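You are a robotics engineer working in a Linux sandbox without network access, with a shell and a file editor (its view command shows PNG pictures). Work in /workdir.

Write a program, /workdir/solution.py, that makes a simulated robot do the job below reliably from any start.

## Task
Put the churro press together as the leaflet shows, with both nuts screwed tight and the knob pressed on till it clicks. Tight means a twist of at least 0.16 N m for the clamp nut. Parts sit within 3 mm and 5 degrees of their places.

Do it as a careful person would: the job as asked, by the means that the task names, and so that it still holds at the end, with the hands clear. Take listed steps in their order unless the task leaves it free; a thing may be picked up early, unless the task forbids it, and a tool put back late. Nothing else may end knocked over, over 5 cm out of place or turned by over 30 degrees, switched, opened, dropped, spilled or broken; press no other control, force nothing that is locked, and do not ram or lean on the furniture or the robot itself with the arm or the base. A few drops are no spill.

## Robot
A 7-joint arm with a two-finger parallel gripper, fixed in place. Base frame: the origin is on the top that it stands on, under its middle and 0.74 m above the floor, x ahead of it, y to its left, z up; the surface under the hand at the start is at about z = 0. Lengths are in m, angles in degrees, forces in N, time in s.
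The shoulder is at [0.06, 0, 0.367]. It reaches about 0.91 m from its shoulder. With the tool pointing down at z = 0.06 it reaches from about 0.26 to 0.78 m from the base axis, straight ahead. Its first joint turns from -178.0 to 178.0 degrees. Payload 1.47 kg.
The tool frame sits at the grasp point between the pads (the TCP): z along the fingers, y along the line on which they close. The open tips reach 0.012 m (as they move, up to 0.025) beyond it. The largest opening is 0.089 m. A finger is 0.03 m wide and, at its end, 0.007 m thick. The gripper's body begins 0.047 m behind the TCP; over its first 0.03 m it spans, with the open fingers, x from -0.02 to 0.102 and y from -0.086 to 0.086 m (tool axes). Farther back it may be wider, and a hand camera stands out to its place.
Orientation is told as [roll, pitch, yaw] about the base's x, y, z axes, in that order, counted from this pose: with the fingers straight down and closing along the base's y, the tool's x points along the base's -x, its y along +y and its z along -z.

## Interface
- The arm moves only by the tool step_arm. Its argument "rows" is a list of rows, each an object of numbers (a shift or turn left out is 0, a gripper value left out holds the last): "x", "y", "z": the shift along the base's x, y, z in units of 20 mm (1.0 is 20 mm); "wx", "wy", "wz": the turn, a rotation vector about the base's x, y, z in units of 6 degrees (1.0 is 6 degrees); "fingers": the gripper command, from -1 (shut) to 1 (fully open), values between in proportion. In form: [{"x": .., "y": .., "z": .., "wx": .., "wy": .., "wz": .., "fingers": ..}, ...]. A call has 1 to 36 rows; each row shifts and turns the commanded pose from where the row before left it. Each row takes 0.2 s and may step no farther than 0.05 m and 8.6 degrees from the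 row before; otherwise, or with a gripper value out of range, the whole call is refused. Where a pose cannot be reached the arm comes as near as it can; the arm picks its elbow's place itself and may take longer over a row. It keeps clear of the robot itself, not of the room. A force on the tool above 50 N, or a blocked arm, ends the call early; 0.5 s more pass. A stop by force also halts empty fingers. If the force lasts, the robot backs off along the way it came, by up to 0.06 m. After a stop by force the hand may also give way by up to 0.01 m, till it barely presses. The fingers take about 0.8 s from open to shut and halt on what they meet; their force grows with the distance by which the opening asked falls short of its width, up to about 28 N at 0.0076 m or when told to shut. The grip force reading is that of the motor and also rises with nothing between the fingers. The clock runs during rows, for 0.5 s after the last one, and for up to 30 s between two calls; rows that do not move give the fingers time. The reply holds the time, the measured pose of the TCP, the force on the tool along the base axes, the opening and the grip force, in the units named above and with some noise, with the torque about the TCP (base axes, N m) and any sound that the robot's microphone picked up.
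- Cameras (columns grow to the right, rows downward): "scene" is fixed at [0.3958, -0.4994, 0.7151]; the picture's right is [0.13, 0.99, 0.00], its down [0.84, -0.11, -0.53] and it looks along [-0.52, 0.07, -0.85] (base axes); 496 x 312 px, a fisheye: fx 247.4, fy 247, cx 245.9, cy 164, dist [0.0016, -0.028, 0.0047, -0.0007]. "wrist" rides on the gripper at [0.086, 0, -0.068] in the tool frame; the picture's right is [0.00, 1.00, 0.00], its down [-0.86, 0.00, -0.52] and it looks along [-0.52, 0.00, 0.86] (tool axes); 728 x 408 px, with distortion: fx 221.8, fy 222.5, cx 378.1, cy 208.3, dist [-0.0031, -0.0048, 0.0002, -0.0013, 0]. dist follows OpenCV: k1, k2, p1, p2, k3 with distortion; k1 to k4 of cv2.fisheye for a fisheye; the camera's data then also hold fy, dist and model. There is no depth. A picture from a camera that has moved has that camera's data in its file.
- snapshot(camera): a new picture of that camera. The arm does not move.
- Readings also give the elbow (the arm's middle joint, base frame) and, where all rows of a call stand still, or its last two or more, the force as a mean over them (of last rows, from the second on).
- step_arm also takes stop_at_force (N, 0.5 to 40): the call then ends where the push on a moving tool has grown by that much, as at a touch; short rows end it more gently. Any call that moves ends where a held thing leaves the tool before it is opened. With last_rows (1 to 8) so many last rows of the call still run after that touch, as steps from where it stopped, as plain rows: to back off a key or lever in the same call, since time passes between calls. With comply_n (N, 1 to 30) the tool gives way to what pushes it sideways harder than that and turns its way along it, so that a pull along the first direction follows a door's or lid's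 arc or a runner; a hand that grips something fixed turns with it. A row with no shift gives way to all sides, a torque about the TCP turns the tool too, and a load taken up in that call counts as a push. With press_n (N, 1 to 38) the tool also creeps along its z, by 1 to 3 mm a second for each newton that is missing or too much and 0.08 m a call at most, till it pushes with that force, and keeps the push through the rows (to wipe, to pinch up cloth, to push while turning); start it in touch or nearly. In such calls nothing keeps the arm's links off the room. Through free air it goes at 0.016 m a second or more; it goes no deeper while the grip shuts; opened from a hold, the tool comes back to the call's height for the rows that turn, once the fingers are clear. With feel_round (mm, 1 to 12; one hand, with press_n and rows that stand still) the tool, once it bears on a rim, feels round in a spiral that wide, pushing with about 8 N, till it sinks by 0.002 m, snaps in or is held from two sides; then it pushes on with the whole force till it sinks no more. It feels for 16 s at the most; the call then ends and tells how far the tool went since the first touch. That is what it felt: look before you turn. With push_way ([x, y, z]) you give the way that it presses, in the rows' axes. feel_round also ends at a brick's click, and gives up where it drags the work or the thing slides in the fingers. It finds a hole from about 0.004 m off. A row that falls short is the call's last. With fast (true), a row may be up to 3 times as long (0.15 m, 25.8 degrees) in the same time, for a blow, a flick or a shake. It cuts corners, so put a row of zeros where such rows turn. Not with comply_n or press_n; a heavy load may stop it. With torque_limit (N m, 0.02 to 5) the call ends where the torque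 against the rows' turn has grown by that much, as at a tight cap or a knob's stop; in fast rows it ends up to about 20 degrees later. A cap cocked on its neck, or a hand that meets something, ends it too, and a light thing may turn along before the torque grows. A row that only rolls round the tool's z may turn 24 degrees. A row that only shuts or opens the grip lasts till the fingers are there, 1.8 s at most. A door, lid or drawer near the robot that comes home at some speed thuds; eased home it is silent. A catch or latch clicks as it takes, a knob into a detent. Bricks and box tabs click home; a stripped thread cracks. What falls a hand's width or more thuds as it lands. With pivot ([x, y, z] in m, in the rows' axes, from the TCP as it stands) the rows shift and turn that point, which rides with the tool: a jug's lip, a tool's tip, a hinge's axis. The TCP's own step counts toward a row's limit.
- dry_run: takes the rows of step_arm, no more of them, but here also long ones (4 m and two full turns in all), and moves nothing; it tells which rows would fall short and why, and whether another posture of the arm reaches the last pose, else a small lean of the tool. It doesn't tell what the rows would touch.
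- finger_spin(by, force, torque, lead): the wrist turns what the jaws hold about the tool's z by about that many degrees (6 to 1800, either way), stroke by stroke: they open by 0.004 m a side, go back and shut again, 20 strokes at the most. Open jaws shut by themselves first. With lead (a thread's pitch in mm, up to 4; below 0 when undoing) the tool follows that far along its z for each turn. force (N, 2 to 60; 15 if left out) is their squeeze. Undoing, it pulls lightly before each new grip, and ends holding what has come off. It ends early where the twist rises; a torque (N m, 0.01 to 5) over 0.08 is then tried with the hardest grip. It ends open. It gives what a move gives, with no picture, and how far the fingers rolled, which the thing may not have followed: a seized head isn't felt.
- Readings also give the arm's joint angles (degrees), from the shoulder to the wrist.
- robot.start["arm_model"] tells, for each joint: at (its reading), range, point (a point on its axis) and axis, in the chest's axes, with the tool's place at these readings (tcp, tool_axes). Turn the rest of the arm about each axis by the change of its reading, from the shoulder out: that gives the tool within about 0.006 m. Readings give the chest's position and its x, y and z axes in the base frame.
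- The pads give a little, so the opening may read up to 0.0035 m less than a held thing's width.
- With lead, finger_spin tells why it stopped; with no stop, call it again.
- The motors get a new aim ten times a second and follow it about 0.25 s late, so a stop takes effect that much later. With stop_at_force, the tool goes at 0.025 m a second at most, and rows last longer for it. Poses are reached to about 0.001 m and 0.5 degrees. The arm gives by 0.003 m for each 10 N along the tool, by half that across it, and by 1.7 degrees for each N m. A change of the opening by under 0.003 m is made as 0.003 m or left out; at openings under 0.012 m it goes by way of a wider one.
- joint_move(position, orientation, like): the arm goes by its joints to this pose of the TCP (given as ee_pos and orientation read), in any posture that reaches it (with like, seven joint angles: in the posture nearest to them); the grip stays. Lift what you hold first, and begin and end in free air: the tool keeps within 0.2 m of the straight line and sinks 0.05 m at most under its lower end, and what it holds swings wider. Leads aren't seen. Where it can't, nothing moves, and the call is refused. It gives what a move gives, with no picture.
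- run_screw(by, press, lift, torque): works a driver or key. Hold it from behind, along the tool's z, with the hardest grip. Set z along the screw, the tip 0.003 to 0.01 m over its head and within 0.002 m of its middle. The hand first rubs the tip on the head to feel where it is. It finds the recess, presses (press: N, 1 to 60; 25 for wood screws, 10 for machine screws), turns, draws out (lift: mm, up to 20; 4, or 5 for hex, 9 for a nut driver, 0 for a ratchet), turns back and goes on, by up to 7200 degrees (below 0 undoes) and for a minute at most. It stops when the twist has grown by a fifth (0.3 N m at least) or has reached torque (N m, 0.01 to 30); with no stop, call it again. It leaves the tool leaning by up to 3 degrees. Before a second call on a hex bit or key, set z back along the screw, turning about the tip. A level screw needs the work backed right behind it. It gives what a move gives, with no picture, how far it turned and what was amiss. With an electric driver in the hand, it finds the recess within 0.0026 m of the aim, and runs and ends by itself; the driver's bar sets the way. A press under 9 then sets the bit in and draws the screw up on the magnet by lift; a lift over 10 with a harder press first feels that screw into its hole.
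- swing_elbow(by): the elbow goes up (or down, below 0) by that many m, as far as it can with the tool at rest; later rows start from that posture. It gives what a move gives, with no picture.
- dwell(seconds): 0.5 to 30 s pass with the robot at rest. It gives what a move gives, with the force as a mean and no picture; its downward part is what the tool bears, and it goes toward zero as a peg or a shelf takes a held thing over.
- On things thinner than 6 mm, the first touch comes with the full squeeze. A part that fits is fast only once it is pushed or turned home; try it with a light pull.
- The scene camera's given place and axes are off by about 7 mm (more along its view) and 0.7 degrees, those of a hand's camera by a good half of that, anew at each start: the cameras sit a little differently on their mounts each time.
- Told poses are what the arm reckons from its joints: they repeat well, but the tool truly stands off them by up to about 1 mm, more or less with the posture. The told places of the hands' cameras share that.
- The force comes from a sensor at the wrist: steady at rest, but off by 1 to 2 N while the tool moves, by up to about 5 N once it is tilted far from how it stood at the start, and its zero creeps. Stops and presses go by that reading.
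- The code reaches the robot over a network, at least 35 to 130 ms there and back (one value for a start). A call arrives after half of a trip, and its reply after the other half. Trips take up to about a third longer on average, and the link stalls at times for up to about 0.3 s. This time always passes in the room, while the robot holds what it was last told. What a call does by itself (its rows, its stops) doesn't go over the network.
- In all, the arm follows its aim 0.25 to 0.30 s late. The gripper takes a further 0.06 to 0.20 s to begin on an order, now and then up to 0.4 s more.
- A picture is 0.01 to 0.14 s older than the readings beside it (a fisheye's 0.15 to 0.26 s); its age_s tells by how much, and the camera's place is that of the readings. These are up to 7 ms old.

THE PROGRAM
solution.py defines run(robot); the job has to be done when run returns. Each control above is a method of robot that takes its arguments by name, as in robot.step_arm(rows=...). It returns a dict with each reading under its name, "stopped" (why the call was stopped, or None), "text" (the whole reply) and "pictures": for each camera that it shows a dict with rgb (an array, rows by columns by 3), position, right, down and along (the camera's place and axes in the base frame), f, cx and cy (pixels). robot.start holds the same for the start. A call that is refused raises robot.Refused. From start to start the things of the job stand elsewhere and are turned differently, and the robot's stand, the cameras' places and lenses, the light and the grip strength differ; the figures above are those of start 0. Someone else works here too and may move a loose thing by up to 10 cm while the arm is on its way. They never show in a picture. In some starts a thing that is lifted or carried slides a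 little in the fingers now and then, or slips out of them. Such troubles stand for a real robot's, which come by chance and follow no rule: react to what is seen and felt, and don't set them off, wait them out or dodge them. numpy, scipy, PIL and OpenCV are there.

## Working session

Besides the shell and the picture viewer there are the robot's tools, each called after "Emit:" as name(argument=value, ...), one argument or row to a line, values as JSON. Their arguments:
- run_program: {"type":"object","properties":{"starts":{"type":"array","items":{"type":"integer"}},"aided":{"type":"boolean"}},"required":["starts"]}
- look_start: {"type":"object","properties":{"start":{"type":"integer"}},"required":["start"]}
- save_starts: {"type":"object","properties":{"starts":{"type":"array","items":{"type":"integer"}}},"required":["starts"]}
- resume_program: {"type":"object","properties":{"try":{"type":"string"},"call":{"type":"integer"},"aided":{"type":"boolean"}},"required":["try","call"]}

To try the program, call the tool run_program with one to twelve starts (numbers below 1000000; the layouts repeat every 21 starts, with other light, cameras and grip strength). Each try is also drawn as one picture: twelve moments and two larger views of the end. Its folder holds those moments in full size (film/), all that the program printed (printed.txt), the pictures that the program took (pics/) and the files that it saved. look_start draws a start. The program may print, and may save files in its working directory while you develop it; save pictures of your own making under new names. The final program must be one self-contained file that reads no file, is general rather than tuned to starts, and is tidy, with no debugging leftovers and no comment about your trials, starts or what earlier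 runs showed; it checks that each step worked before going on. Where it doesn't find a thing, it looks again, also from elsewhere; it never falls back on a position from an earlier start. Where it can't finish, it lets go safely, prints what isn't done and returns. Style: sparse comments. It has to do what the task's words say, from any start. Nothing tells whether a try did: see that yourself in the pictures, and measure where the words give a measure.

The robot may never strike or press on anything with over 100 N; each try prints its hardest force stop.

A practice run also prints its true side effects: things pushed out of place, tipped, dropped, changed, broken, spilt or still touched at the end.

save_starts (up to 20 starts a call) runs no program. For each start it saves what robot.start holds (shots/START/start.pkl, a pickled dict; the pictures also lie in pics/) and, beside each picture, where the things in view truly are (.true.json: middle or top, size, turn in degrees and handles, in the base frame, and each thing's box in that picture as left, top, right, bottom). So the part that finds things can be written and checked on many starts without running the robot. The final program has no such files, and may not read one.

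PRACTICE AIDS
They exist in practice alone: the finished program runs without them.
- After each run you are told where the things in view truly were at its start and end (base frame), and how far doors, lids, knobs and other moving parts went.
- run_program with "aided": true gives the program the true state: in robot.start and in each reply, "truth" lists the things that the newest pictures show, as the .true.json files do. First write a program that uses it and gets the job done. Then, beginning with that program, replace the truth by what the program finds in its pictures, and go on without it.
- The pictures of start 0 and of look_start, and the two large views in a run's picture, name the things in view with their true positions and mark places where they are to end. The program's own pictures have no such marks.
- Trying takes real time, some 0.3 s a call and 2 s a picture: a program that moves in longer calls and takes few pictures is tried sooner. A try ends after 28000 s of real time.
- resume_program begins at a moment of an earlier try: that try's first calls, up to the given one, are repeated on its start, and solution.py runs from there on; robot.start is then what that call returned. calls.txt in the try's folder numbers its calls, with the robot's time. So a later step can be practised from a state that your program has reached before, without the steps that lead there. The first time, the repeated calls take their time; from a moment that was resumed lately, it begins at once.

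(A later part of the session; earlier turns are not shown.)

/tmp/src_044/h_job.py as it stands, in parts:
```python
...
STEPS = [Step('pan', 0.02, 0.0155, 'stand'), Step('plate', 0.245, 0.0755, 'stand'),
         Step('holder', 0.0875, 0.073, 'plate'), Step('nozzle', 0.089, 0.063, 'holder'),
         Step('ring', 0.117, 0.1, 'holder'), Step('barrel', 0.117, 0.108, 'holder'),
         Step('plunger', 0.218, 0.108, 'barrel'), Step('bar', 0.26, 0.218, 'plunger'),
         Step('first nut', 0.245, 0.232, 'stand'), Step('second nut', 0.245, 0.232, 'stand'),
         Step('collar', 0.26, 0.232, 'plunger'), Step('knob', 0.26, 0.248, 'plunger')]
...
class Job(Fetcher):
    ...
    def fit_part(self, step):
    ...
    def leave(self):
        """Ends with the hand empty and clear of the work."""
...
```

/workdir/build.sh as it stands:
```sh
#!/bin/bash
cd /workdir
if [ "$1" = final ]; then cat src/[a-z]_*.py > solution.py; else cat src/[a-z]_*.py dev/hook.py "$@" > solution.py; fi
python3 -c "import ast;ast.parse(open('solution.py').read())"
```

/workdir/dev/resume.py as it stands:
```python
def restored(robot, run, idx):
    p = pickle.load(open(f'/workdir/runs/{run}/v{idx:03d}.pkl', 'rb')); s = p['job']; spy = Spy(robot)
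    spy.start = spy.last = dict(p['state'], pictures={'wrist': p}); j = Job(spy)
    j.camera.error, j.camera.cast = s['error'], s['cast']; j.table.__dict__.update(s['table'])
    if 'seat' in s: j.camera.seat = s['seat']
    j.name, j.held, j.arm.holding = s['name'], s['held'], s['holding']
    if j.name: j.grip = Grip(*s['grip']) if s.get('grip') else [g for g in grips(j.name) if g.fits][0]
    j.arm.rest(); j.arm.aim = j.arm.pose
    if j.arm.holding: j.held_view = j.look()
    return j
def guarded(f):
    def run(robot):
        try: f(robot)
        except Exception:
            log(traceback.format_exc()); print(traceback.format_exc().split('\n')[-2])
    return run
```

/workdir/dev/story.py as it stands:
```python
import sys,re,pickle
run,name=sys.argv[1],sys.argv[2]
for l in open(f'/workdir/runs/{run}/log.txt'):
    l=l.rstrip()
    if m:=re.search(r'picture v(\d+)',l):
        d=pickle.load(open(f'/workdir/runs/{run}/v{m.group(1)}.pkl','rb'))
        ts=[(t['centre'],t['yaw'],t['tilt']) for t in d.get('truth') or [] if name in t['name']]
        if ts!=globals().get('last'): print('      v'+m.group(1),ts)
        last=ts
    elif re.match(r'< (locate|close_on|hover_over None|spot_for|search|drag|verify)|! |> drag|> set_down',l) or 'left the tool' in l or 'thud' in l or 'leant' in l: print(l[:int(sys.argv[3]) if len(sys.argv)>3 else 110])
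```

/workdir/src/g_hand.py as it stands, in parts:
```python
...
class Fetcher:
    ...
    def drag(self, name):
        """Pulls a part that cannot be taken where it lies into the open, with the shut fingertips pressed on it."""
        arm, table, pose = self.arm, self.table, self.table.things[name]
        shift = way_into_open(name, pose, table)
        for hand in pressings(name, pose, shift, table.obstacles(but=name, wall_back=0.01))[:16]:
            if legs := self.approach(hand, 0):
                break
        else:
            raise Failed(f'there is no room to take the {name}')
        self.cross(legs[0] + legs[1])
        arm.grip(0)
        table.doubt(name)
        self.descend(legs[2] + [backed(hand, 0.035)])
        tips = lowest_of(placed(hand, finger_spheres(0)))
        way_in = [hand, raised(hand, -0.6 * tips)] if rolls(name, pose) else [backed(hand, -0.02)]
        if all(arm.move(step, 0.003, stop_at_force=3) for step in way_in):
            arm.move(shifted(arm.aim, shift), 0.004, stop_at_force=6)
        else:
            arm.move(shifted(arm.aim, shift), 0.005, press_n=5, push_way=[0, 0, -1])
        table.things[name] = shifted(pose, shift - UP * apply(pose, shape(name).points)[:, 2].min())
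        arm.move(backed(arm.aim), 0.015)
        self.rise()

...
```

```bash
cd /workdir && cat src/e_table.py src/c_parts.py src/b_arm.py
```

```text
# ---------------------------------------------------------------- what lies where

LOOSE = ['pan', 'bar', 'plate', 'holder', 'nozzle', 'knob', 'ring', 'collar', 'barrel', 'plunger',
         'first nut', 'second nut']
LEAFLET_DEPTH, LEAFLET_TOP, LEAFLET_LEAN = 0.193, 0.265, 0.15
IN_REST, ON_STAND = 0.004, 0.011  # how high the nozzle hangs in its rest, and a part lies on or against the stand
SURE = {'barrel': 0.2, 'rest': 0.12}  # thin rims give low scores
MOUNT_CORNERS = np.array([[x, y, z] for x in (-0.14, 0.14) for y in (-0.13, 0.21) for z in (0.07, 0.1)])


def sure(name):
    return SURE.get(name, 0.42)


def columns_of(name, pose):
    if name == 'leaflet':
        return [column(pose, (0.217, (LEAFLET_DEPTH - back) / 2), LEAFLET_TOP * min(1, (back + 0.02) / LEAFLET_LEAN),
                       at=(0, (LEAFLET_DEPTH + back) / 2)) for back in np.arange(0, LEAFLET_LEAN, 0.02)]
    if upright(pose):
        return [column(pose, solid.half, pose[2, 3] + solid.top, solid.corner, (solid.at, 0))
                for solid in sorted(shape(name).solids, reverse=True)]
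    level = flat(0, 0, yaw_of(pose))
    hulls = [apply(inverse(level) @ pose, hull) for hull in shape(name).hulls]
    return [column(level, np.ptp(hull[:, :2], axis=0) / 2, hull[:, 2].max(), at=hull[:, :2].mean(axis=0))
            for hull in hulls]


def all_columns(things, but=None):
    return [one for name, pose in things.items() if name != but for one in columns_of(name, pose)]


def near(pose, reach):
    return lambda points: np.linalg.norm(points - pose[:2, 3], axis=-1) < reach


def turned_like(name, pose, other):
    """The same place of an upright part, turned as nearly like the other pose as its shape allows."""
    turn = wrap(2 * (yaw_of(pose) - yaw_of(other))) / 2 * shape(name).long
    return flat(*pose[:2, 3], yaw_of(other) + turn, other[2, 3] * upright(other))


def overturned(view, name, pose, before):
    """Whether the pan or a nut shows its underside; a nut's boss is only told with the fingers straight down."""
    if kind(name) == 'nut':
        return contrast(view, NUT_BOSS, pose) > 2.8 if view.hand[2, 2] < -0.99 else tilt_of(before) > 3
    return name == 'pan' and contrast(view, PAN_MOUTH, pose) < 3.5


class Table:
    """The table top, the wall behind it and the things that stand on it."""

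    def __init__(self):
        self.top = None
        self.wall = []
        self.things = {}
        self.fitted = {}
        self.false_leads = []

    def obstacles(self, but=None, wall_back=0.0):
        walls = [[*wall[:4], wall[4] - wall_back, *wall[5:]] for wall in self.wall]
        return walls + all_columns({**self.things, **self.fitted}, but)

    def on_stand(self, name, pose):
        base = columns_of('stand', self.things['stand'])[0]
        return outside(apply(pose, shape(name).points)[:, :2], base).min() < -0.004

    def map(self, views, middle, reach):
        blind = [MOUNT_CORNERS]
        if 'leaflet' in self.things:
            corners = [[x, y, z] for x in (-0.215, 0.215)
                       for y, z in ((-0.004, 0), (LEAFLET_DEPTH, 0), (LEAFLET_LEAN, LEAFLET_TOP + 0.008))]
            blind.append(apply(self.things['leaflet'], corners))
        blind += [apply(pose, hull) for name, pose in self.fitted.items() for hull in shape(name).hulls]
        return Map(views, middle, reach, blind)

    def doubt(self, name):
        """Counts a vain try at the part's spot; after three the spot is ruled out."""
        self.false_leads.append((name, frame(shape(name).middle(self.things[name]))))

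    def room_for(self, name, also_on=None):
        """Tells for points whether the part's middle could be there."""
        def allowed(points):
            free = outside(points, self.top) < -0.01
            for other, pose in self.things.items():
                if other not in (name, also_on) and {name, other} != {'rest', 'nozzle'}:
                    free &= outside(points, columns_of(other, pose)[0]) > 0.6 * shape(name).half[1]
            for foot in (pillar(flat(0, 0), 0.125, 0), column(flat(0, 0.04), (0.12, 0.15), 0)):
                free &= outside(points, foot) > 0.01
            return free & (sum(near(spot, 0.03)(points) for other, spot in self.false_leads if other == name) < 3)
        return allowed

    def find_room(self, views):
        whole = Map(views, (0.45, 0), 0.95)
        share, seen = whole.layer('wood', 0)
        wood = cv2.morphologyEx(np.uint8(share > 0.55), cv2.MORPH_OPEN, np.ones((11, 11)))
        _, labels, stats, _ = cv2.connectedComponentsWithStats(wood)
        if len(stats) < 2:
            raise Failed('the table is not in view')
        points = whole.grid[labels == 1 + stats[1:, cv2.CC_STAT_AREA].argmax()]
        middle, size, degrees = cv2.minAreaRect(np.float32(points))
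        top = flat(*middle, np.radians(degrees))
        self.top = column(top, np.array(size) / 2, 0)

        # The leaflet leans at one side of the table, with the wall behind it.
        pale = whole.layer('pale', 0)[0] * (outside(whole.grid, self.top) < -0.02)
        patch = cv2.blur(np.float32(pale), (61, 61))
        spot = apply(inverse(top), [*whole.grid[np.unravel_index(patch.argmax(), patch.shape)], 0])
        across = int(size[1] < size[0])
        back = top @ flat(0, 0, across * np.pi / 2 + (spot[across] < 0) * np.pi) @ flat(size[across] / 2, 0, -np.pi / 2)
        self.wall = [column(back, (2, 0.5), 2, at=(0, 0.495))]
        along = np.linspace(-0.206, 0.206, 41)
        probes = np.array([[x, y, 0] for y in (0.008, -0.008) for x in along]
                          + [[x, 0.006, 0] for x in np.r_[0.215:0.28:0.01, -0.215:-0.28:-0.01]])
        signs = np.r_[np.ones(41), -np.ones(len(probes) - 41)]
        covered = (0.5 - share) * seen.clip(0, 1)
        spot_x = apply(inverse(back) @ top, spot)[0]
        choices = [back @ flat(spot_x + x, y - LEAFLET_DEPTH, turn) for x in np.arange(-0.26, 0.26, 0.005)
                   for y in np.arange(-0.06, 0.03, 0.005) for turn in np.radians(np.arange(-4, 4.1, 2))]
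        cells = (np.array([apply(pose, probes)[:, :2] for pose in choices]) - whole.corner) / CELL
        self.things['leaflet'] = choices[(sample(covered, cells) @ signs).argmax()]

    def find(self, views, names, middle=(0.42, 0), reach=0.85):
        """Looks for these things afresh; gives the names of those that it did not find."""
        area, missing = self.map(views, middle, reach), []
        for name in names:
            self.things.pop(name, None)
        for name in names:
            score, pose = area.find(name, self.room_for(name))
            if score > sure(name):
                self.things[name] = pose
            else:
                missing.append(name)
        return missing

    def toppled(self, views, name, spot):
        """How well the part matches at the spot, and its pose if it lies toppled there."""
        part, allowed = shape(name), self.room_for(name, 'stand')
        area, close = self.map(views, spot, 0.045 + part.height), near(frame(spot), 0.03 + part.height / 2)
        for lift in (0.0, ON_STAND):
            score, pose = area.study(name, lambda at: close(at) & allowed(at), lift)
            if not self.on_stand(name, pose):
                break
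        return score, None if upright(pose) or score < 0.52 else pose

    def find_again(self, views, name, middle=(0.42, 0), reach=0.85):
        """Looks for a part that has moved and may have toppled; True if it is found."""
        missing = self.find(views, [name], middle, reach)
        if len(shape(name).tilts) > 1 and (missing or shape(name).height > 0.1):
            area, results = self.map(views, middle, reach), []
            patches = area.layer(shape(name).flank, 0.015)[0] * self.room_for(name, 'stand')(area.grid)
            patches = cv2.GaussianBlur(patches, (0, 0), 0.6 * shape(name).half[0] / CELL)
            while len(results) < 5 and patches.max() > 0.3:
                spot = area.grid[np.unravel_index(patches.argmax(), patches.shape)]
                patches[near(frame(spot), 0.06)(area.grid)] = 0
                results.append(self.toppled(views, name, spot))
            pose = max(results, key=lambda result: result[0], default=(0, None))[1]
            if pose is not None:
                self.things[name] = pose
        if name not in self.things:
            area = self.map(views, self.things['stand'][:2, 3], 0.3)
            score, pose = area.find(name, self.room_for(name, 'stand'), ON_STAND)
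            if score > 0.8 * sure(name) and self.on_stand(name, pose):
                self.things[name] = pose
        return name in self.things

    def refresh(self, views):
        """Follows the upright loose things that these views show."""
        for name in LOOSE:
            pose = self.things.get(name)
            if pose is None or not upright(pose) or self.on_stand(name, pose):
                continue
            if min(gap(view.hand, pose) for view in views) > 0.3:
                continue
            area = self.map(views, pose[:2, 3], 0.14 + shape(name).half[0])
            if area.covers(name, pose) > 0.85:
                here, there = area.find(name, near(pose, 0.012)), area.find(name, self.room_for(name))
                score, found = there if there[0] > here[0] + 0.2 else here
                if score > 1.2 * sure(name):
                    self.things[name] = turned_like(name, found, pose)

    def locate_upright(self, view, name):
        part, pose = shape(name), self.things[name]
        pose = pose if upright(pose) else flat(*part.middle(pose)[:2], yaw_of(pose))
        score, found = self.map([view], pose[:2, 3], 0.04 + part.half[0]).find(name, near(pose, 0.02))
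        if score < sure(name):
            return None, 0.0
        fits = []
        for guess in (pose, turned_like(name, found, pose)):
            guess = best_placed(view, part.edges, around(guess, 0.008))
            if name == 'nozzle':
                lifted = fit([view], part.edges, guess, [0.005, 0.005, 0.005, 0, 0, 0], reaches=(4, 3, 2))[0]
                guess = flat(*lifted[:2, 3], heading(pose), IN_REST * (lifted[2, 3] > IN_REST / 2))
            fits.append(fit([view], part.edges, guess, [0.005, 0.005, 0, 0, 0, 0.06 * part.long], reaches=(4, 3, 2, 1.5)))
        return max(fits, key=lambda result: result[1])

    def locate(self, views, name):
        """The exact pose of a thing from close by, or None if it is not about where it was."""
        part, before = shape(name), self.things[name]
        pose, share = self.locate_upright(views[-1], name)
        if share < (0.65 if upright(before) and name != 'knob' else 0.88) and len(part.tilts) > 1:
            lying = self.toppled(views, name, part.middle(before)[:2])[1]
            if lying is not None:
                return lying @ flat(0, 0, yaw_of(lying) - yaw_of(before)) if tilt_of(lying) > 3 else lying
        if share < 0.35:
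            return None
        if overturned(views[-1], name, pose, before):
            return part.resting(pose[:2, 3], yaw_of(pose), np.pi)
        return pose

    def gripped(self, view, name, grasp):
        """The pose of a part that the fingers have closed on and centred; None for a long one not seen there."""
        closing = grasp.hand[:3, 1]
        pose = shifted(self.things[name], closing * (closing @ (view.hand[:3, 3] - grasp.hand[:3, 3])))
        if not upright(pose):
            return pose
        found, share = fit([view], shape(name).edges, pose, [0.0004, 0.002, 0.0015, 0, 0, 0.03 * shape(name).long],
                           flat(*pose[:2, 3], yaw_of(grasp.hand)), reaches=(4, 3, 2, 1.5))
        return found if share > 0.3 else None if shape(name).long else pose

# ---------------------------------------------------------------- the parts
# Each has its origin under its middle and x along its length.

ALL, NEAR, FAR = 0, 1, -1


def edge(half, corner, z, side=ALL, at=0.0):
    """Points, outward normals and visible side of a level outline."""
    rows = []
    inner = np.array(half) - corner
    for quarter, sign in enumerate(([1, 1], [-1, 1], [-1, -1], [1, -1])):
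        start = quarter * np.pi / 2
        count = int(np.clip(corner / 0.0018, 4, 14))
        for angle in start + (np.arange(count) + 0.5) / count * np.pi / 2:
            normal = np.array([np.cos(angle), np.sin(angle)])
            rows.append([*inner * sign + corner * normal, z, *normal, 0, side])
        normal, length = np.array([np.cos(start), np.sin(start)]), inner[1 - quarter % 2]
        for s in np.linspace(-length, length, int(length / 0.0016)):
            rows.append([*normal * half + s * normal[::-1], z, *normal, 0, side])
    return np.array(rows) + [at, 0, 0, 0, 0, 0, 0]


def circle(radius, z, side=ALL, at=0.0):
    return edge((radius, radius), radius, z, side, at)


Solid = namedtuple('Solid', 'half corner bottom top at', defaults=[0.0])


def drum(radius, bottom, top, at=0.0):
    return Solid((radius, radius), radius, bottom, top, at)


class Part:
    """A part's shape and looks; tilts are those in degrees at which it can come to rest."""

    def __init__(self, colour, level, solids, edges, hole=0.0, tilts=(0,)):
        self.colour, self.level, self.solids, self.hole, self.tilts = colour, level, solids, hole, np.radians(tilts)
        self.flank = 'grey' if colour in ('bright line', 'pale') else colour
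        self.edges = np.vstack(edges)
        self.half, self.corner = max(solids)[:2]
        self.height = max(solid.top for solid in solids)
        self.long = self.half[0] > self.half[1]
        self.hulls = [np.vstack([edge(solid.half, solid.corner, z, at=solid.at)[::2, :3] for z in solid[2:4]])
                      for solid in solids]
        self.points = np.vstack(self.hulls)
        self.spheres = np.unique([[x, 0, z, half[1]] for half, _, bottom, top, _ in solids
                                  for x in np.linspace(-1, 1, 7) * (half[0] - half[1])
                                  for z in np.arange(bottom + 0.6 * half[1], max(top, bottom + half[1]), 0.015)], axis=0)

    def middle(self, pose):
        return apply(pose, [0, 0, self.height / 2])

    def resting(self, middle, yaw=0.0, tilt=0.0):
        """Its pose on the table, with its top tilted towards the yaw; of two like ends the far one is the top."""
        if len(self.solids) == 1 and 0 < tilt < 3 and about_z(yaw)[:2, 0] @ (middle[:2] - SHOULDER[:2]) < 0:
            yaw += np.pi
        pose = frame(middle[:2], about_z(yaw) @ rotation([0, tilt, 0])) @ frame([0, 0, -self.height / 2])
        return raised(pose, -apply(pose, self.points)[:, 2].min())


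def slab(colour, half, corner, height, holes, hole=0.0):
    outline = [edge(half, corner, height), edge(half, corner, 0, NEAR)]
    return Part(colour, height / 2, [Solid(half, corner, 0, height)],
                outline + [circle(radius, height, ALL, x) for x, radius in holes], hole)


POST, POST_TOP, POST_SHOULDER, BASE_TOP, ROD_RADIUS = 0.078, 0.245, 0.076, 0.016, 0.0045
POSTS = (-POST, POST)
ROD_END, PAN_MOUTH = circle(0.0036, 0.152), edge((0.0422, 0.0252), 0.0052, 0.017)
HOLDER_LIP, NUT_BOSS = circle(0.0297, 0.044), circle(0.008, 0.015, NEAR)
PARTS = {
    'stand': Part('teal', 0.01, [Solid((0.11, 0.065), 0.0127, 0, BASE_TOP)]
                  + [drum(radius, 0, top, x) for x in POSTS for radius, top in ((0.01, POST_SHOULDER), (0.004, POST_TOP))],
                  [edge((0.11, 0.065), 0.0127, BASE_TOP, FAR)] + [circle(0.009, POST_SHOULDER, ALL, x) for x in POSTS]
                  + [circle(0.0031, POST_TOP, FAR, x) for x in POSTS]),
    'pan': Part('yellow', 0.009, [Solid((0.045, 0.028), 0.008, 0, 0.018)],
                [edge((0.045, 0.028), 0.008, 0.0173, FAR), edge((0.0422, 0.0252), 0.0052, 0.017, NEAR),
                 edge((0.045, 0.028), 0.008, 0.0022, NEAR)]),
    'plate': slab('grey', (0.094, 0.027), 0.009, 0.012, [(0, 0.0187), (-POST, 0.0049), (POST, 0.0049)], 0.0187),
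    'bar': slab('dark', (0.094, 0.018), 0.008, 0.014, [(0, 0.0058), (-POST, 0.005), (POST, 0.005)]),
    'holder': Part('blue', 0.03, [drum(0.0175, 0, 0.014), drum(0.0295, 0.014, 0.044)],
                   [HOLDER_LIP, circle(0.0297, 0.0138, NEAR)], tilts=(0, 90, 180)),
    'nozzle': Part('yellow', 0.035, [drum(0.011, 0, 0.029), drum(0.025, 0.029, 0.037)],
                   [circle(0.025, 0.037), circle(0.0246, 0.0284, NEAR), circle(0.0107, 0.037)], tilts=(0, 64, 90, 180)),
    'knob': Part('red', 0.025, [drum(0.011, 0, 0.016), drum(0.024, 0.016, 0.028), drum(0.016, 0.028, 0.034)],
                 [circle(0.0235, 0.0283, FAR), circle(0.0236, 0.0162, NEAR)], tilts=(0, 58, 100, 180)),
    'ring': Part('red', 0.004, [drum(0.025, 0, 0.008)],
                 [circle(0.0248, 0.0076, FAR), circle(0.0246, 0.0004, NEAR), circle(0.0179, 0.0073, NEAR),
                  circle(0.0182, 0.0009, FAR)], 0.017),
    'collar': Part('green', 0.006, [drum(0.014, 0, 0.012)],
                   [circle(0.0139, 0.012), circle(0.0135, 0.0012, NEAR), circle(0.0054, 0.012)], tilts=(0, 90)),
    'barrel': Part('bright line', 0.11, [drum(0.0255, 0, 0.11)],
                   [circle(0.0255, 0.11), circle(0.0224, 0.11)], 0.0215, (0, 90)),
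    'plunger': Part('pale', 0.01, [drum(0.0215, 0, 0.016), drum(ROD_RADIUS, 0.016, 0.152)],
                    [circle(0.0213, 0.016), circle(0.0213, 0.0004, NEAR)], tilts=(0, 97)),
    'nut': Part('dark', 0.008, [drum(0.008, 0, 0.004), drum(0.0155, 0.004, 0.015)],
                [circle(0.0152, 0.015), circle(0.015, 0.0045, NEAR)] + 3 * [circle(0.0042, 0.015)], tilts=(0, 90)),
    'rest': Part('bright line', 0.032, [drum(0.019, 0, 0.032)], [circle(0.019, 0.032), circle(0.012, 0.032)], 0.012),
}


def kind(name):
    return name.split()[-1]


def shape(name):
    return PARTS[kind(name)]


def tilt_of(pose):
    return np.arccos(np.clip(pose[2, 2], -1, 1))


def yaw_of(pose):
    """Like heading, but also for a part that is tilted about its y."""
    return np.arctan2(-pose[0, 1], pose[1, 1])


def upright(pose):
    return tilt_of(pose) < 0.15

# ---------------------------------------------------------------- moving

class Refusal(Failed):
    """The robot did not take a call."""


def rows_along(start, poses):
    rows = []
    for pose in poses:
        shift = (pose[:3, 3] - start[:3, 3]) / 0.02
        turn = np.degrees(rotvec(pose[:3, :3] @ start[:3, :3].T)) / 6
        rows.append(dict(zip(('x', 'y', 'z', 'wx', 'wy', 'wz'), map(float, [*shift, *turn]))))
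        start = pose
    return rows


def between(start, end, step):
    shift, turn = end[:3, 3] - start[:3, 3], rotvec(end[:3, :3] @ start[:3, :3].T)
    count = int(max(np.linalg.norm(shift) / step, np.linalg.norm(turn) / 0.145) + 0.999) or 1
    return [frame(start[:3, 3] + shift * s, rotation(turn * s) @ start[:3, :3])
            for s in np.arange(1, count + 1) / count]


def within_reach(polar):
    """The pose, drawn in or pushed out as far as the arm needs it."""
    polar = np.array(polar)
    polar[1] = max(polar[1], np.interp(polar[2], [0.08, 0.28], [0.0, 0.22]))
    pose = from_polar(*polar)
    while posture(pose) is None and np.linalg.norm(apply(pose, -WRIST_BACK * UP) - SHOULDER) > 0.6 and polar[1] > 0.4:
        polar[1] -= 0.004
        pose = from_polar(*polar)
    return pose


def leg(start, end):
    """Poses round the base from one polar pose to another, with the wrist inside its range."""
    change = end - start
    shift = np.linalg.norm(change[:3] * [max(start[1], end[1]), 1, 1])
    turn = abs(change[0] + change[5]) + np.hypot(*change[3:5])
    count = int(max(shift / 0.042, turn / 0.135, abs(change[5]) / 0.2) + 0.99)
    return [within_reach(start + change * step / count) for step in range(1, count + 1)]


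def route(start, end, height, inside=1.0, erect=False):
    """The poses up to a height, across and down. It turns no farther out than inside, if erect with no lean."""
    a, b = to_polar(start), to_polar(end)
    turning = (0.32 if abs(a[0] - b[0]) > 0.3 else 0, inside)  # the elbow strays in tight turns
    corners = [np.r_[p[0], np.clip(p[1], *radii), max(p[2], height), p[3:5] * lean, p[5]] for p, radii, lean
               in ((a, (0, 1), 1), (a, turning, not erect), (b, turning, not erect), (b, (0, 1), 1))]
    across = [pose for p, q in zip(corners, corners[1:]) for pose in leg(p, q)]
    return leg(a, corners[0]), across, leg(corners[-1], b)[:-1] + [end]


def stages(poses):
    """Cuts a route wherever it has turned so far round the base that the elbow may have strayed."""
    azimuths, first = [to_polar(pose)[0] for pose in poses], 0
    for last, azimuth in enumerate(azimuths):
        limit = 0.12 if abs(azimuths[-1] - azimuth) < 0.002 else 0.4
        if abs(azimuth - azimuths[first]) > limit or last in (first + 13, len(poses) - 1):
            yield poses[first:last + 1]
            first = last + 1


def euler(pose):
    return Rotation.from_matrix(pose[:3, :3] @ np.diag([-1, 1, -1])).as_euler('xyz', degrees=True).tolist()


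class Arm:
    def __init__(self, robot):
        self.robot = robot
        self.reading = robot.start
        self.aim = self.pose
        self.holding = self.clicked = self.brushed = False

    @property
    def pose(self):
        axes = Rotation.from_euler('xyz', self.reading['orientation'], degrees=True).as_matrix()
        return frame(self.reading['ee_pos'], axes @ np.diag([-1, 1, -1]))

    @property
    def opening(self):
        return self.reading['opening']

    @property
    def bumped(self):
        return any(word in (self.reading['stopped'] or '') for word in ('force', 'blocked'))

    def call(self, control, **arguments):
        try:
            self.reading = getattr(self.robot, control)(**arguments)
        except self.robot.Refused as refusal:
            raise Refusal(f'the robot refused a move ({refusal})')
        self.clicked |= any(f'heard: {sound}' in self.reading['text'] for sound in ('snap', 'click'))
        self.brushed |= 'leant on' in self.reading['text']
        if self.holding and 'left the tool' in self.reading['text']:
            self.aim, self.holding = self.pose, False
            raise Failed('the part slipped out of the fingers')

    def follow(self, poses, still=0, **options):
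        """Runs through the poses; False if the arm was stopped or fell short."""
        poses = [step for a, b in zip([self.aim] + poses, poses) for step in between(a, b, 0.049)]
        poses += poses[-1:] * still
        for first in range(0, len(poses), 36):
            batch = poses[first:first + 36]
            self.call('step_arm', rows=rows_along(self.aim, batch), **options)
            self.aim = batch[-1]
            if self.reading['stopped'] or np.linalg.norm(self.pose[:3, 3] - self.aim[:3, 3]) > 0.004:
                self.aim = self.pose
                return False
        return True

    def move(self, pose, step=0.04, **options):
        return self.follow(between(self.aim, pose, step), **options)

    def lift(self, by, step=0.02):
        return self.move(raised(self.aim, by), step)

    def can_follow(self, poses, opening):
        rows = rows_along(self.aim, poses[::-int(len(poses) / 30 + 1)][::-1])
        rows[0]['fingers'] = 2 * opening / FULL_OPEN - 1
        try:
            return 'fall short' not in self.robot.dry_run(rows=rows)['text']
        except self.robot.Refused:
            return False

    def repose(self, pose):
        """Goes by the joints to the pose, with the elbow up."""
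        with suppress(Refusal):
            self.call('joint_move', position=pose[:3, 3].tolist(), orientation=euler(pose),
                      like=posture(pose).joints.tolist())
            self.aim = pose

    @property
    def drift(self):
        """How many degrees the joints are off the planned posture."""
        plan = posture(self.aim)
        return abs(plan.joints - self.reading['joint angles']).max() if plan else 0.0

    def straighten(self):
        """Brings the elbow back up; a large change of posture has to wait till the hand is empty and high."""
        if 12 < self.drift < (35 if self.holding else 60 if self.aim[2, 3] < 0.4 else 360):
            self.repose(self.aim)

    def grip(self, opening):
        self.call('step_arm', rows=[{'fingers': float(np.clip(2 * opening / FULL_OPEN - 1, -1, 1))}])

    def grips(self, width):
        return abs(self.opening - width) < min(0.004, width / 2) and self.reading['finger_force'] > 5

    def rest(self, seconds=0.5):
        self.call('dwell', seconds=seconds)
```

```bash
cd /workdir && cat > dev/t_c237.py <<'E'
@guarded
def run(robot):
    j = restored(robot, '044_start237', 118); arm = j.arm
    j.fit_part(STEPS[10]); print('collar ok'); j.leave()
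E
./build.sh dev/resume.py dev/t_c237.py; ls runs | tail -20; cat dev/hook.py | head -120
```

```text
043_start229
043_start230
043_start231
043_start232
043_start233
043_start234
044_start235
044_start236
044_start237
044_start238
044_start239
044_start240
044_start241
044_start242
044_start243
044_start244
044_start245
044_start246
045_start240
046_start242

# ---- dev hooks
import pickle, time, traceback, functools
np.set_printoptions(precision=4, suppress=True, linewidth=200)
STD = ('clock','ee_pos','orientation','ft_force','moment','opening','finger_force','joint angles','elbow','chest position','chest axes',"joints allow a turn about the tool's z of",'mean force')
LOG = open('log.txt', 'w')
def log(*a):
    print(*a, file=LOG); LOG.flush()
def short(x):
    if isinstance(x, np.ndarray) and x.shape == (4, 4):
        return '<%.1f %.1f %.1f h%.1f t%.1f>' % (*(x[:3, 3] * 1e3), np.degrees(yaw_of(x)), np.degrees(tilt_of(x)))
    if isinstance(x, Step): return x.name
    if isinstance(x, (tuple, list)): return ('(' + ' '.join(short(y) for y in x[:8]) + ')')[:110]
    if isinstance(x, float): return '%.4g' % x
    if isinstance(x, View): return 'v%d' % x.n
    return str(x)[:60]
class Spy:
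    n = 0
    def __init__(s, r):
        s.r = r; s.start = r.start; s.Refused = r.Refused; s.calls = 0; s.last = r.start
    def __getattr__(s, name):
        def f(**k):
            try:
                out = getattr(s.r, name)(**k)
            except s.r.Refused as e:
                log('   REFUSED', name, str(e)[:300]); raise
            s.calls += 1
            if name == 'snapshot':
                d = dict(out['pictures'][k['camera']]); d['state'] = {a: b for a, b in s.last.items() if a not in ('pictures', 'arm_model')}; d['truth'] = out.get('truth')
                j = JOB[0]; d['job'] = dict(seat=j.camera.seat, grip=j.grip and tuple(j.grip), error=j.camera.error, cast=j.camera.cast, table=dict(j.table.__dict__), name=j.name, held=j.held, holding=j.arm.holding)
                pickle.dump(d, open(f'v{Spy.n:03d}.pkl', 'wb')); log(f'   #{s.calls} picture v{Spy.n:03d}'); Spy.n += 1
            elif name == 'dry_run':
                log(f'   #{s.calls} dry', out['text'][:160].replace('\n', ' '))
            else:
                s.last = l = out
                extra = [x.replace('the force on the tool changed by as much as was asked; the commanded pose now', 'FORCE').replace('stopped in row', 'stop')[:400] for x in l['text'].split('\n') if x.split(':')[0] not in STD]
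                opts = {a: (len(b) if a == 'rows' else b) for a, b in k.items() if a not in ('position', 'orientation', 'like')}
                log(f'   #{s.calls}', name[:5], *opts.values(), 't', l['clock'], l['ee_pos'], l['orientation'], 'F', l['ft_force'], 'M', l['moment'], 'op', l['opening'], l['finger_force'], 'J', [round(j) for j in l['joint angles']], extra or '')
            return out
        return f
JOB = []
def spy_on(cls, names, after=None):
    for n in names.split():
        if not hasattr(cls, n): continue
        def w(old, n):
            @functools.wraps(old)
            def f(self, *a, **k):
                log('>', n, *map(short, a))
                try: r = old(self, *a, **k)
                except Exception as e:
                    log('!', n, type(e).__name__, e)
                    if not isinstance(e, Failed): log('BUG', traceback.format_exc()); print('BUG', repr(e))
                    raise
                log('<', n, short(r), *([short(after(self))] if after else [])); return r
            return f
        setattr(cls, n, w(getattr(cls, n), n))
spy_on(Job, 'survey search hover_over set_down take turn_for put_in screw_down press_on verify fit_part mend regrip is_down drag follow_stand put_away leave feel_round spot_for_held centre_holder ease')
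spy_on(Job, 'close_on check_held', lambda j: j.held)
spy_on(Job, 'lower', lambda j: j.arm.pose @ j.held)
spy_on(Job, 'get_bearings', lambda j: (j.stand, j.camera.error))
spy_on(Table, 'locate')
_vi = View.__init__
def _v(self, *a): _vi(self, *a); self.n = Spy.n - 1
View.__init__ = _v
_fit = fit
def fit(views, edges, pose, *a, **k):
    r = _fit(views, edges, pose, *a, **k)
    if len(views) == 1: log('  fit', short(r[0]), 'inhand', short(inverse(views[0].hand) @ r[0]), '%.2f' % r[1])
    return r
_way = way
def way(start, end, opening, obstacles, load=None, lowest=0.0):
    r = _way(start, end, opening, obstacles, load, lowest)
    m = r and min([crossing_room(p, opening, obstacles, load) for p in r[1]] + [1])
    if r is None or m < 0.02: log('  WAY', m and round(m, 4), short(start), short(end))
    return r
_ji = Job.__init__
def _j(self, r): _ji(self, r); JOB.append(self)
Job.__init__ = _j
_run = run
def run(robot):
    try: _run(Spy(robot))
    except Exception:
        log(traceback.format_exc()); print(traceback.format_exc().split('\n')[-2])
```

Emit:
resume_program(
  try="044_start237",
  call=634,
  aided=true,
)

```text
start 237: the program ran to its end; ended at 1547 s after 80 calls; force stops 0; side effects: none; picture: runs/047_start237/film.png
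truly, at the start (base frame, m): press stand middle [0.302, 0.232, 0.122], turned -92.0 degrees; drip pan middle [0.417, 0.536, 0.009], turned 145.0 degrees; bridge plate middle [0.113, 0.475, 0.006], turned -61.0 degrees; nozzle holder middle [0.245, 0.458, 0.022], turned -51.0 degrees; star nozzle middle [0.301, 0.605, 0.019], turned 2.0 degrees; seal ring middle [0.293, 0.698, 0.004], turned -33.0 degrees; dough barrel middle [0.181, -0.19, 0.055], turned 46.0 degrees; dough plunger middle [0.4, 0.059, 0.076], turned 58.0 degrees; guide bar middle [0.319, -0.043, 0.007], turned -159.0 degrees; stop collar middle [0.529, 0.176, 0.006], turned -64.0 degrees; clamp nut middle [0.341, 0.416, 0.008], turned -174.0 degrees; clamp nut middle [0.448, -0.074, 0.008], turned 78.0 degrees; palm knob middle [0.434, 0.365, 0.017], turned -67.0 degrees; churro press leaflet middle [0.589, 0.448, 0.133], turned -90.0 degrees; nozzle rest middle [0.405, 0.44, 0.016], turned 90.0 degrees
truly, at the end (base frame, m): press stand middle [0.302, 0.232, 0.122], turned -92.0 degrees; drip pan middle [0.301, 0.233, 0.024], turned 88.0 degrees; bridge plate middle [0.302, 0.233, 0.081], turned -92.0 degrees; nozzle holder middle [0.301, 0.233, 0.095], turned -78.0 degrees; dough barrel middle [0.3, 0.232, 0.163], turned 148.0 degrees; dough plunger middle [0.3, 0.233, 0.184], turned 91.0 degrees; guide bar middle [0.301, 0.232, 0.225], turned -92.0 degrees; stop collar middle [0.3, 0.232, 0.238], turned 128.0 degrees; clamp nut middle [0.299, 0.154, 0.24], turned -121.0 degrees; clamp nut middle [0.304, 0.31, 0.24], turned -151.0 degrees; palm knob middle [0.434, 0.365, 0.017], turned -67.0 degrees
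collar ok
```

```bash
cd /workdir && python3 dev/story.py 047_start237 collar 2>/dev/null | head -70; grep -n '^[<>!]' runs/047_start237/log.txt | head -80
```

```text
> drag collar
< drag None
< hover_over None
      v000 [([0.494, 0.221, 0.013], -70.0, 90)]
< hover_over None
< locate <487.9 220.7 13.9 h15.0 t90.0>
< hover_over None
> drag collar
< drag None
< hover_over None
      v003 [([0.483, 0.204, 0.006], -25.0, 180)]
< locate None
< hover_over None
< locate <482.1 203.9 0.0 h-0.0 t0.0>
      v008 [([0.482, 0.205, 0.006], -26.0, 180)]
< close_on True <-0.4 -0.2 26.2 h70.9 t179.8>
      v009 [([0.3, 0.232, 0.291], 127.0, 180)]
      v010 [([0.3, 0.232, 0.238], 127.0, 180)]
      v011 [([0.3, 0.232, 0.238], 128.0, 180)]
< verify True
2:> fit_part collar
3:> take collar
4:> hover_over collar ()
5:> drag collar
21:< drag None
22:< hover_over None
23:> hover_over collar ()
27:< hover_over None
28:> hover_over collar ()
36:> locate (v1 v2) collar
39:< locate <487.9 220.7 13.9 h15.0 t90.0>
41:< hover_over None
42:> hover_over collar ()
43:> drag collar
55:< drag None
56:< hover_over None
57:> hover_over collar ()
64:> locate (v3 v4) collar
65:< locate None
69:< hover_over None
70:> hover_over collar (<480.8 174.0 29.7 h-165.0 t180.0>)
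78:> locate (v6 v7) collar
81:< locate <482.1 203.9 0.0 h-0.0 t0.0>
82:< hover_over (<482.1 203.9 26.8 h70.9 t180.0> ((0 0) 4.379 0.028 0.002 0.012 True) True)
83:> close_on collar (<482.1 203.9 26.8 h70.9 t180.0> ((0 0) 4.379 0.028 0.002 0.012 True) True)
90:< close_on True <-0.4 -0.2 26.2 h70.9 t179.8>
91:< take None
92:> put_in collar
93:> turn_for collar
94:< turn_for 1.134
102:> check_held
104:< check_held False <-0.4 -0.2 26.2 h70.9 t179.8>
106:> lower <300.2 233.0 232.0 h153.1 t0.0> 0.26 0.232
108:< lower None <300.4 232.8 231.9 h153.0 t0.1>
109:> check_held
114:< check_held False <-0.4 -0.2 26.2 h70.9 t179.8>
116:> ease [0.0006 0.0001]
118:< ease True
120:< put_in None
125:> verify collar v11
128:< verify True
129:< fit_part None
130:> leave
134:< leave None
```

View /workdir/runs/047_start237/film.png

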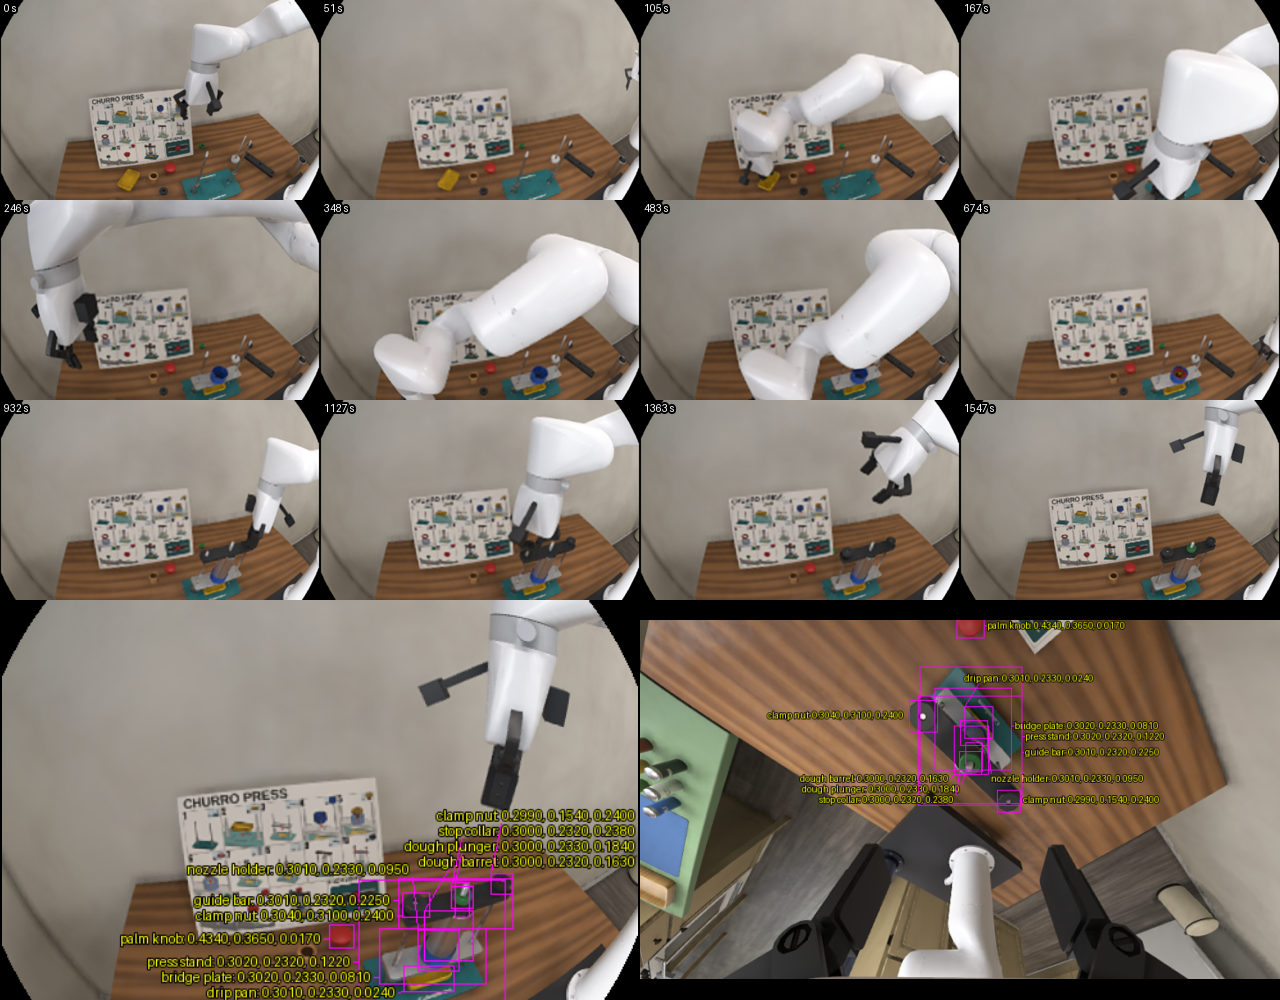

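```bash
cd /workdir && python3 - <<'E'
p='src/g_hand.py'; s=open(p).read()
s=s.replace('"""Pulls a part that cannot be taken where it lies into the open, with the shut fingertips pressed on it."""','"""Draws a part that cannot be taken where it lies into the open, with the shut fingertips."""')
open(p,'w').write(s)
E
./build.sh; cp -r src /tmp/src_048
```

```text
(no output)
```

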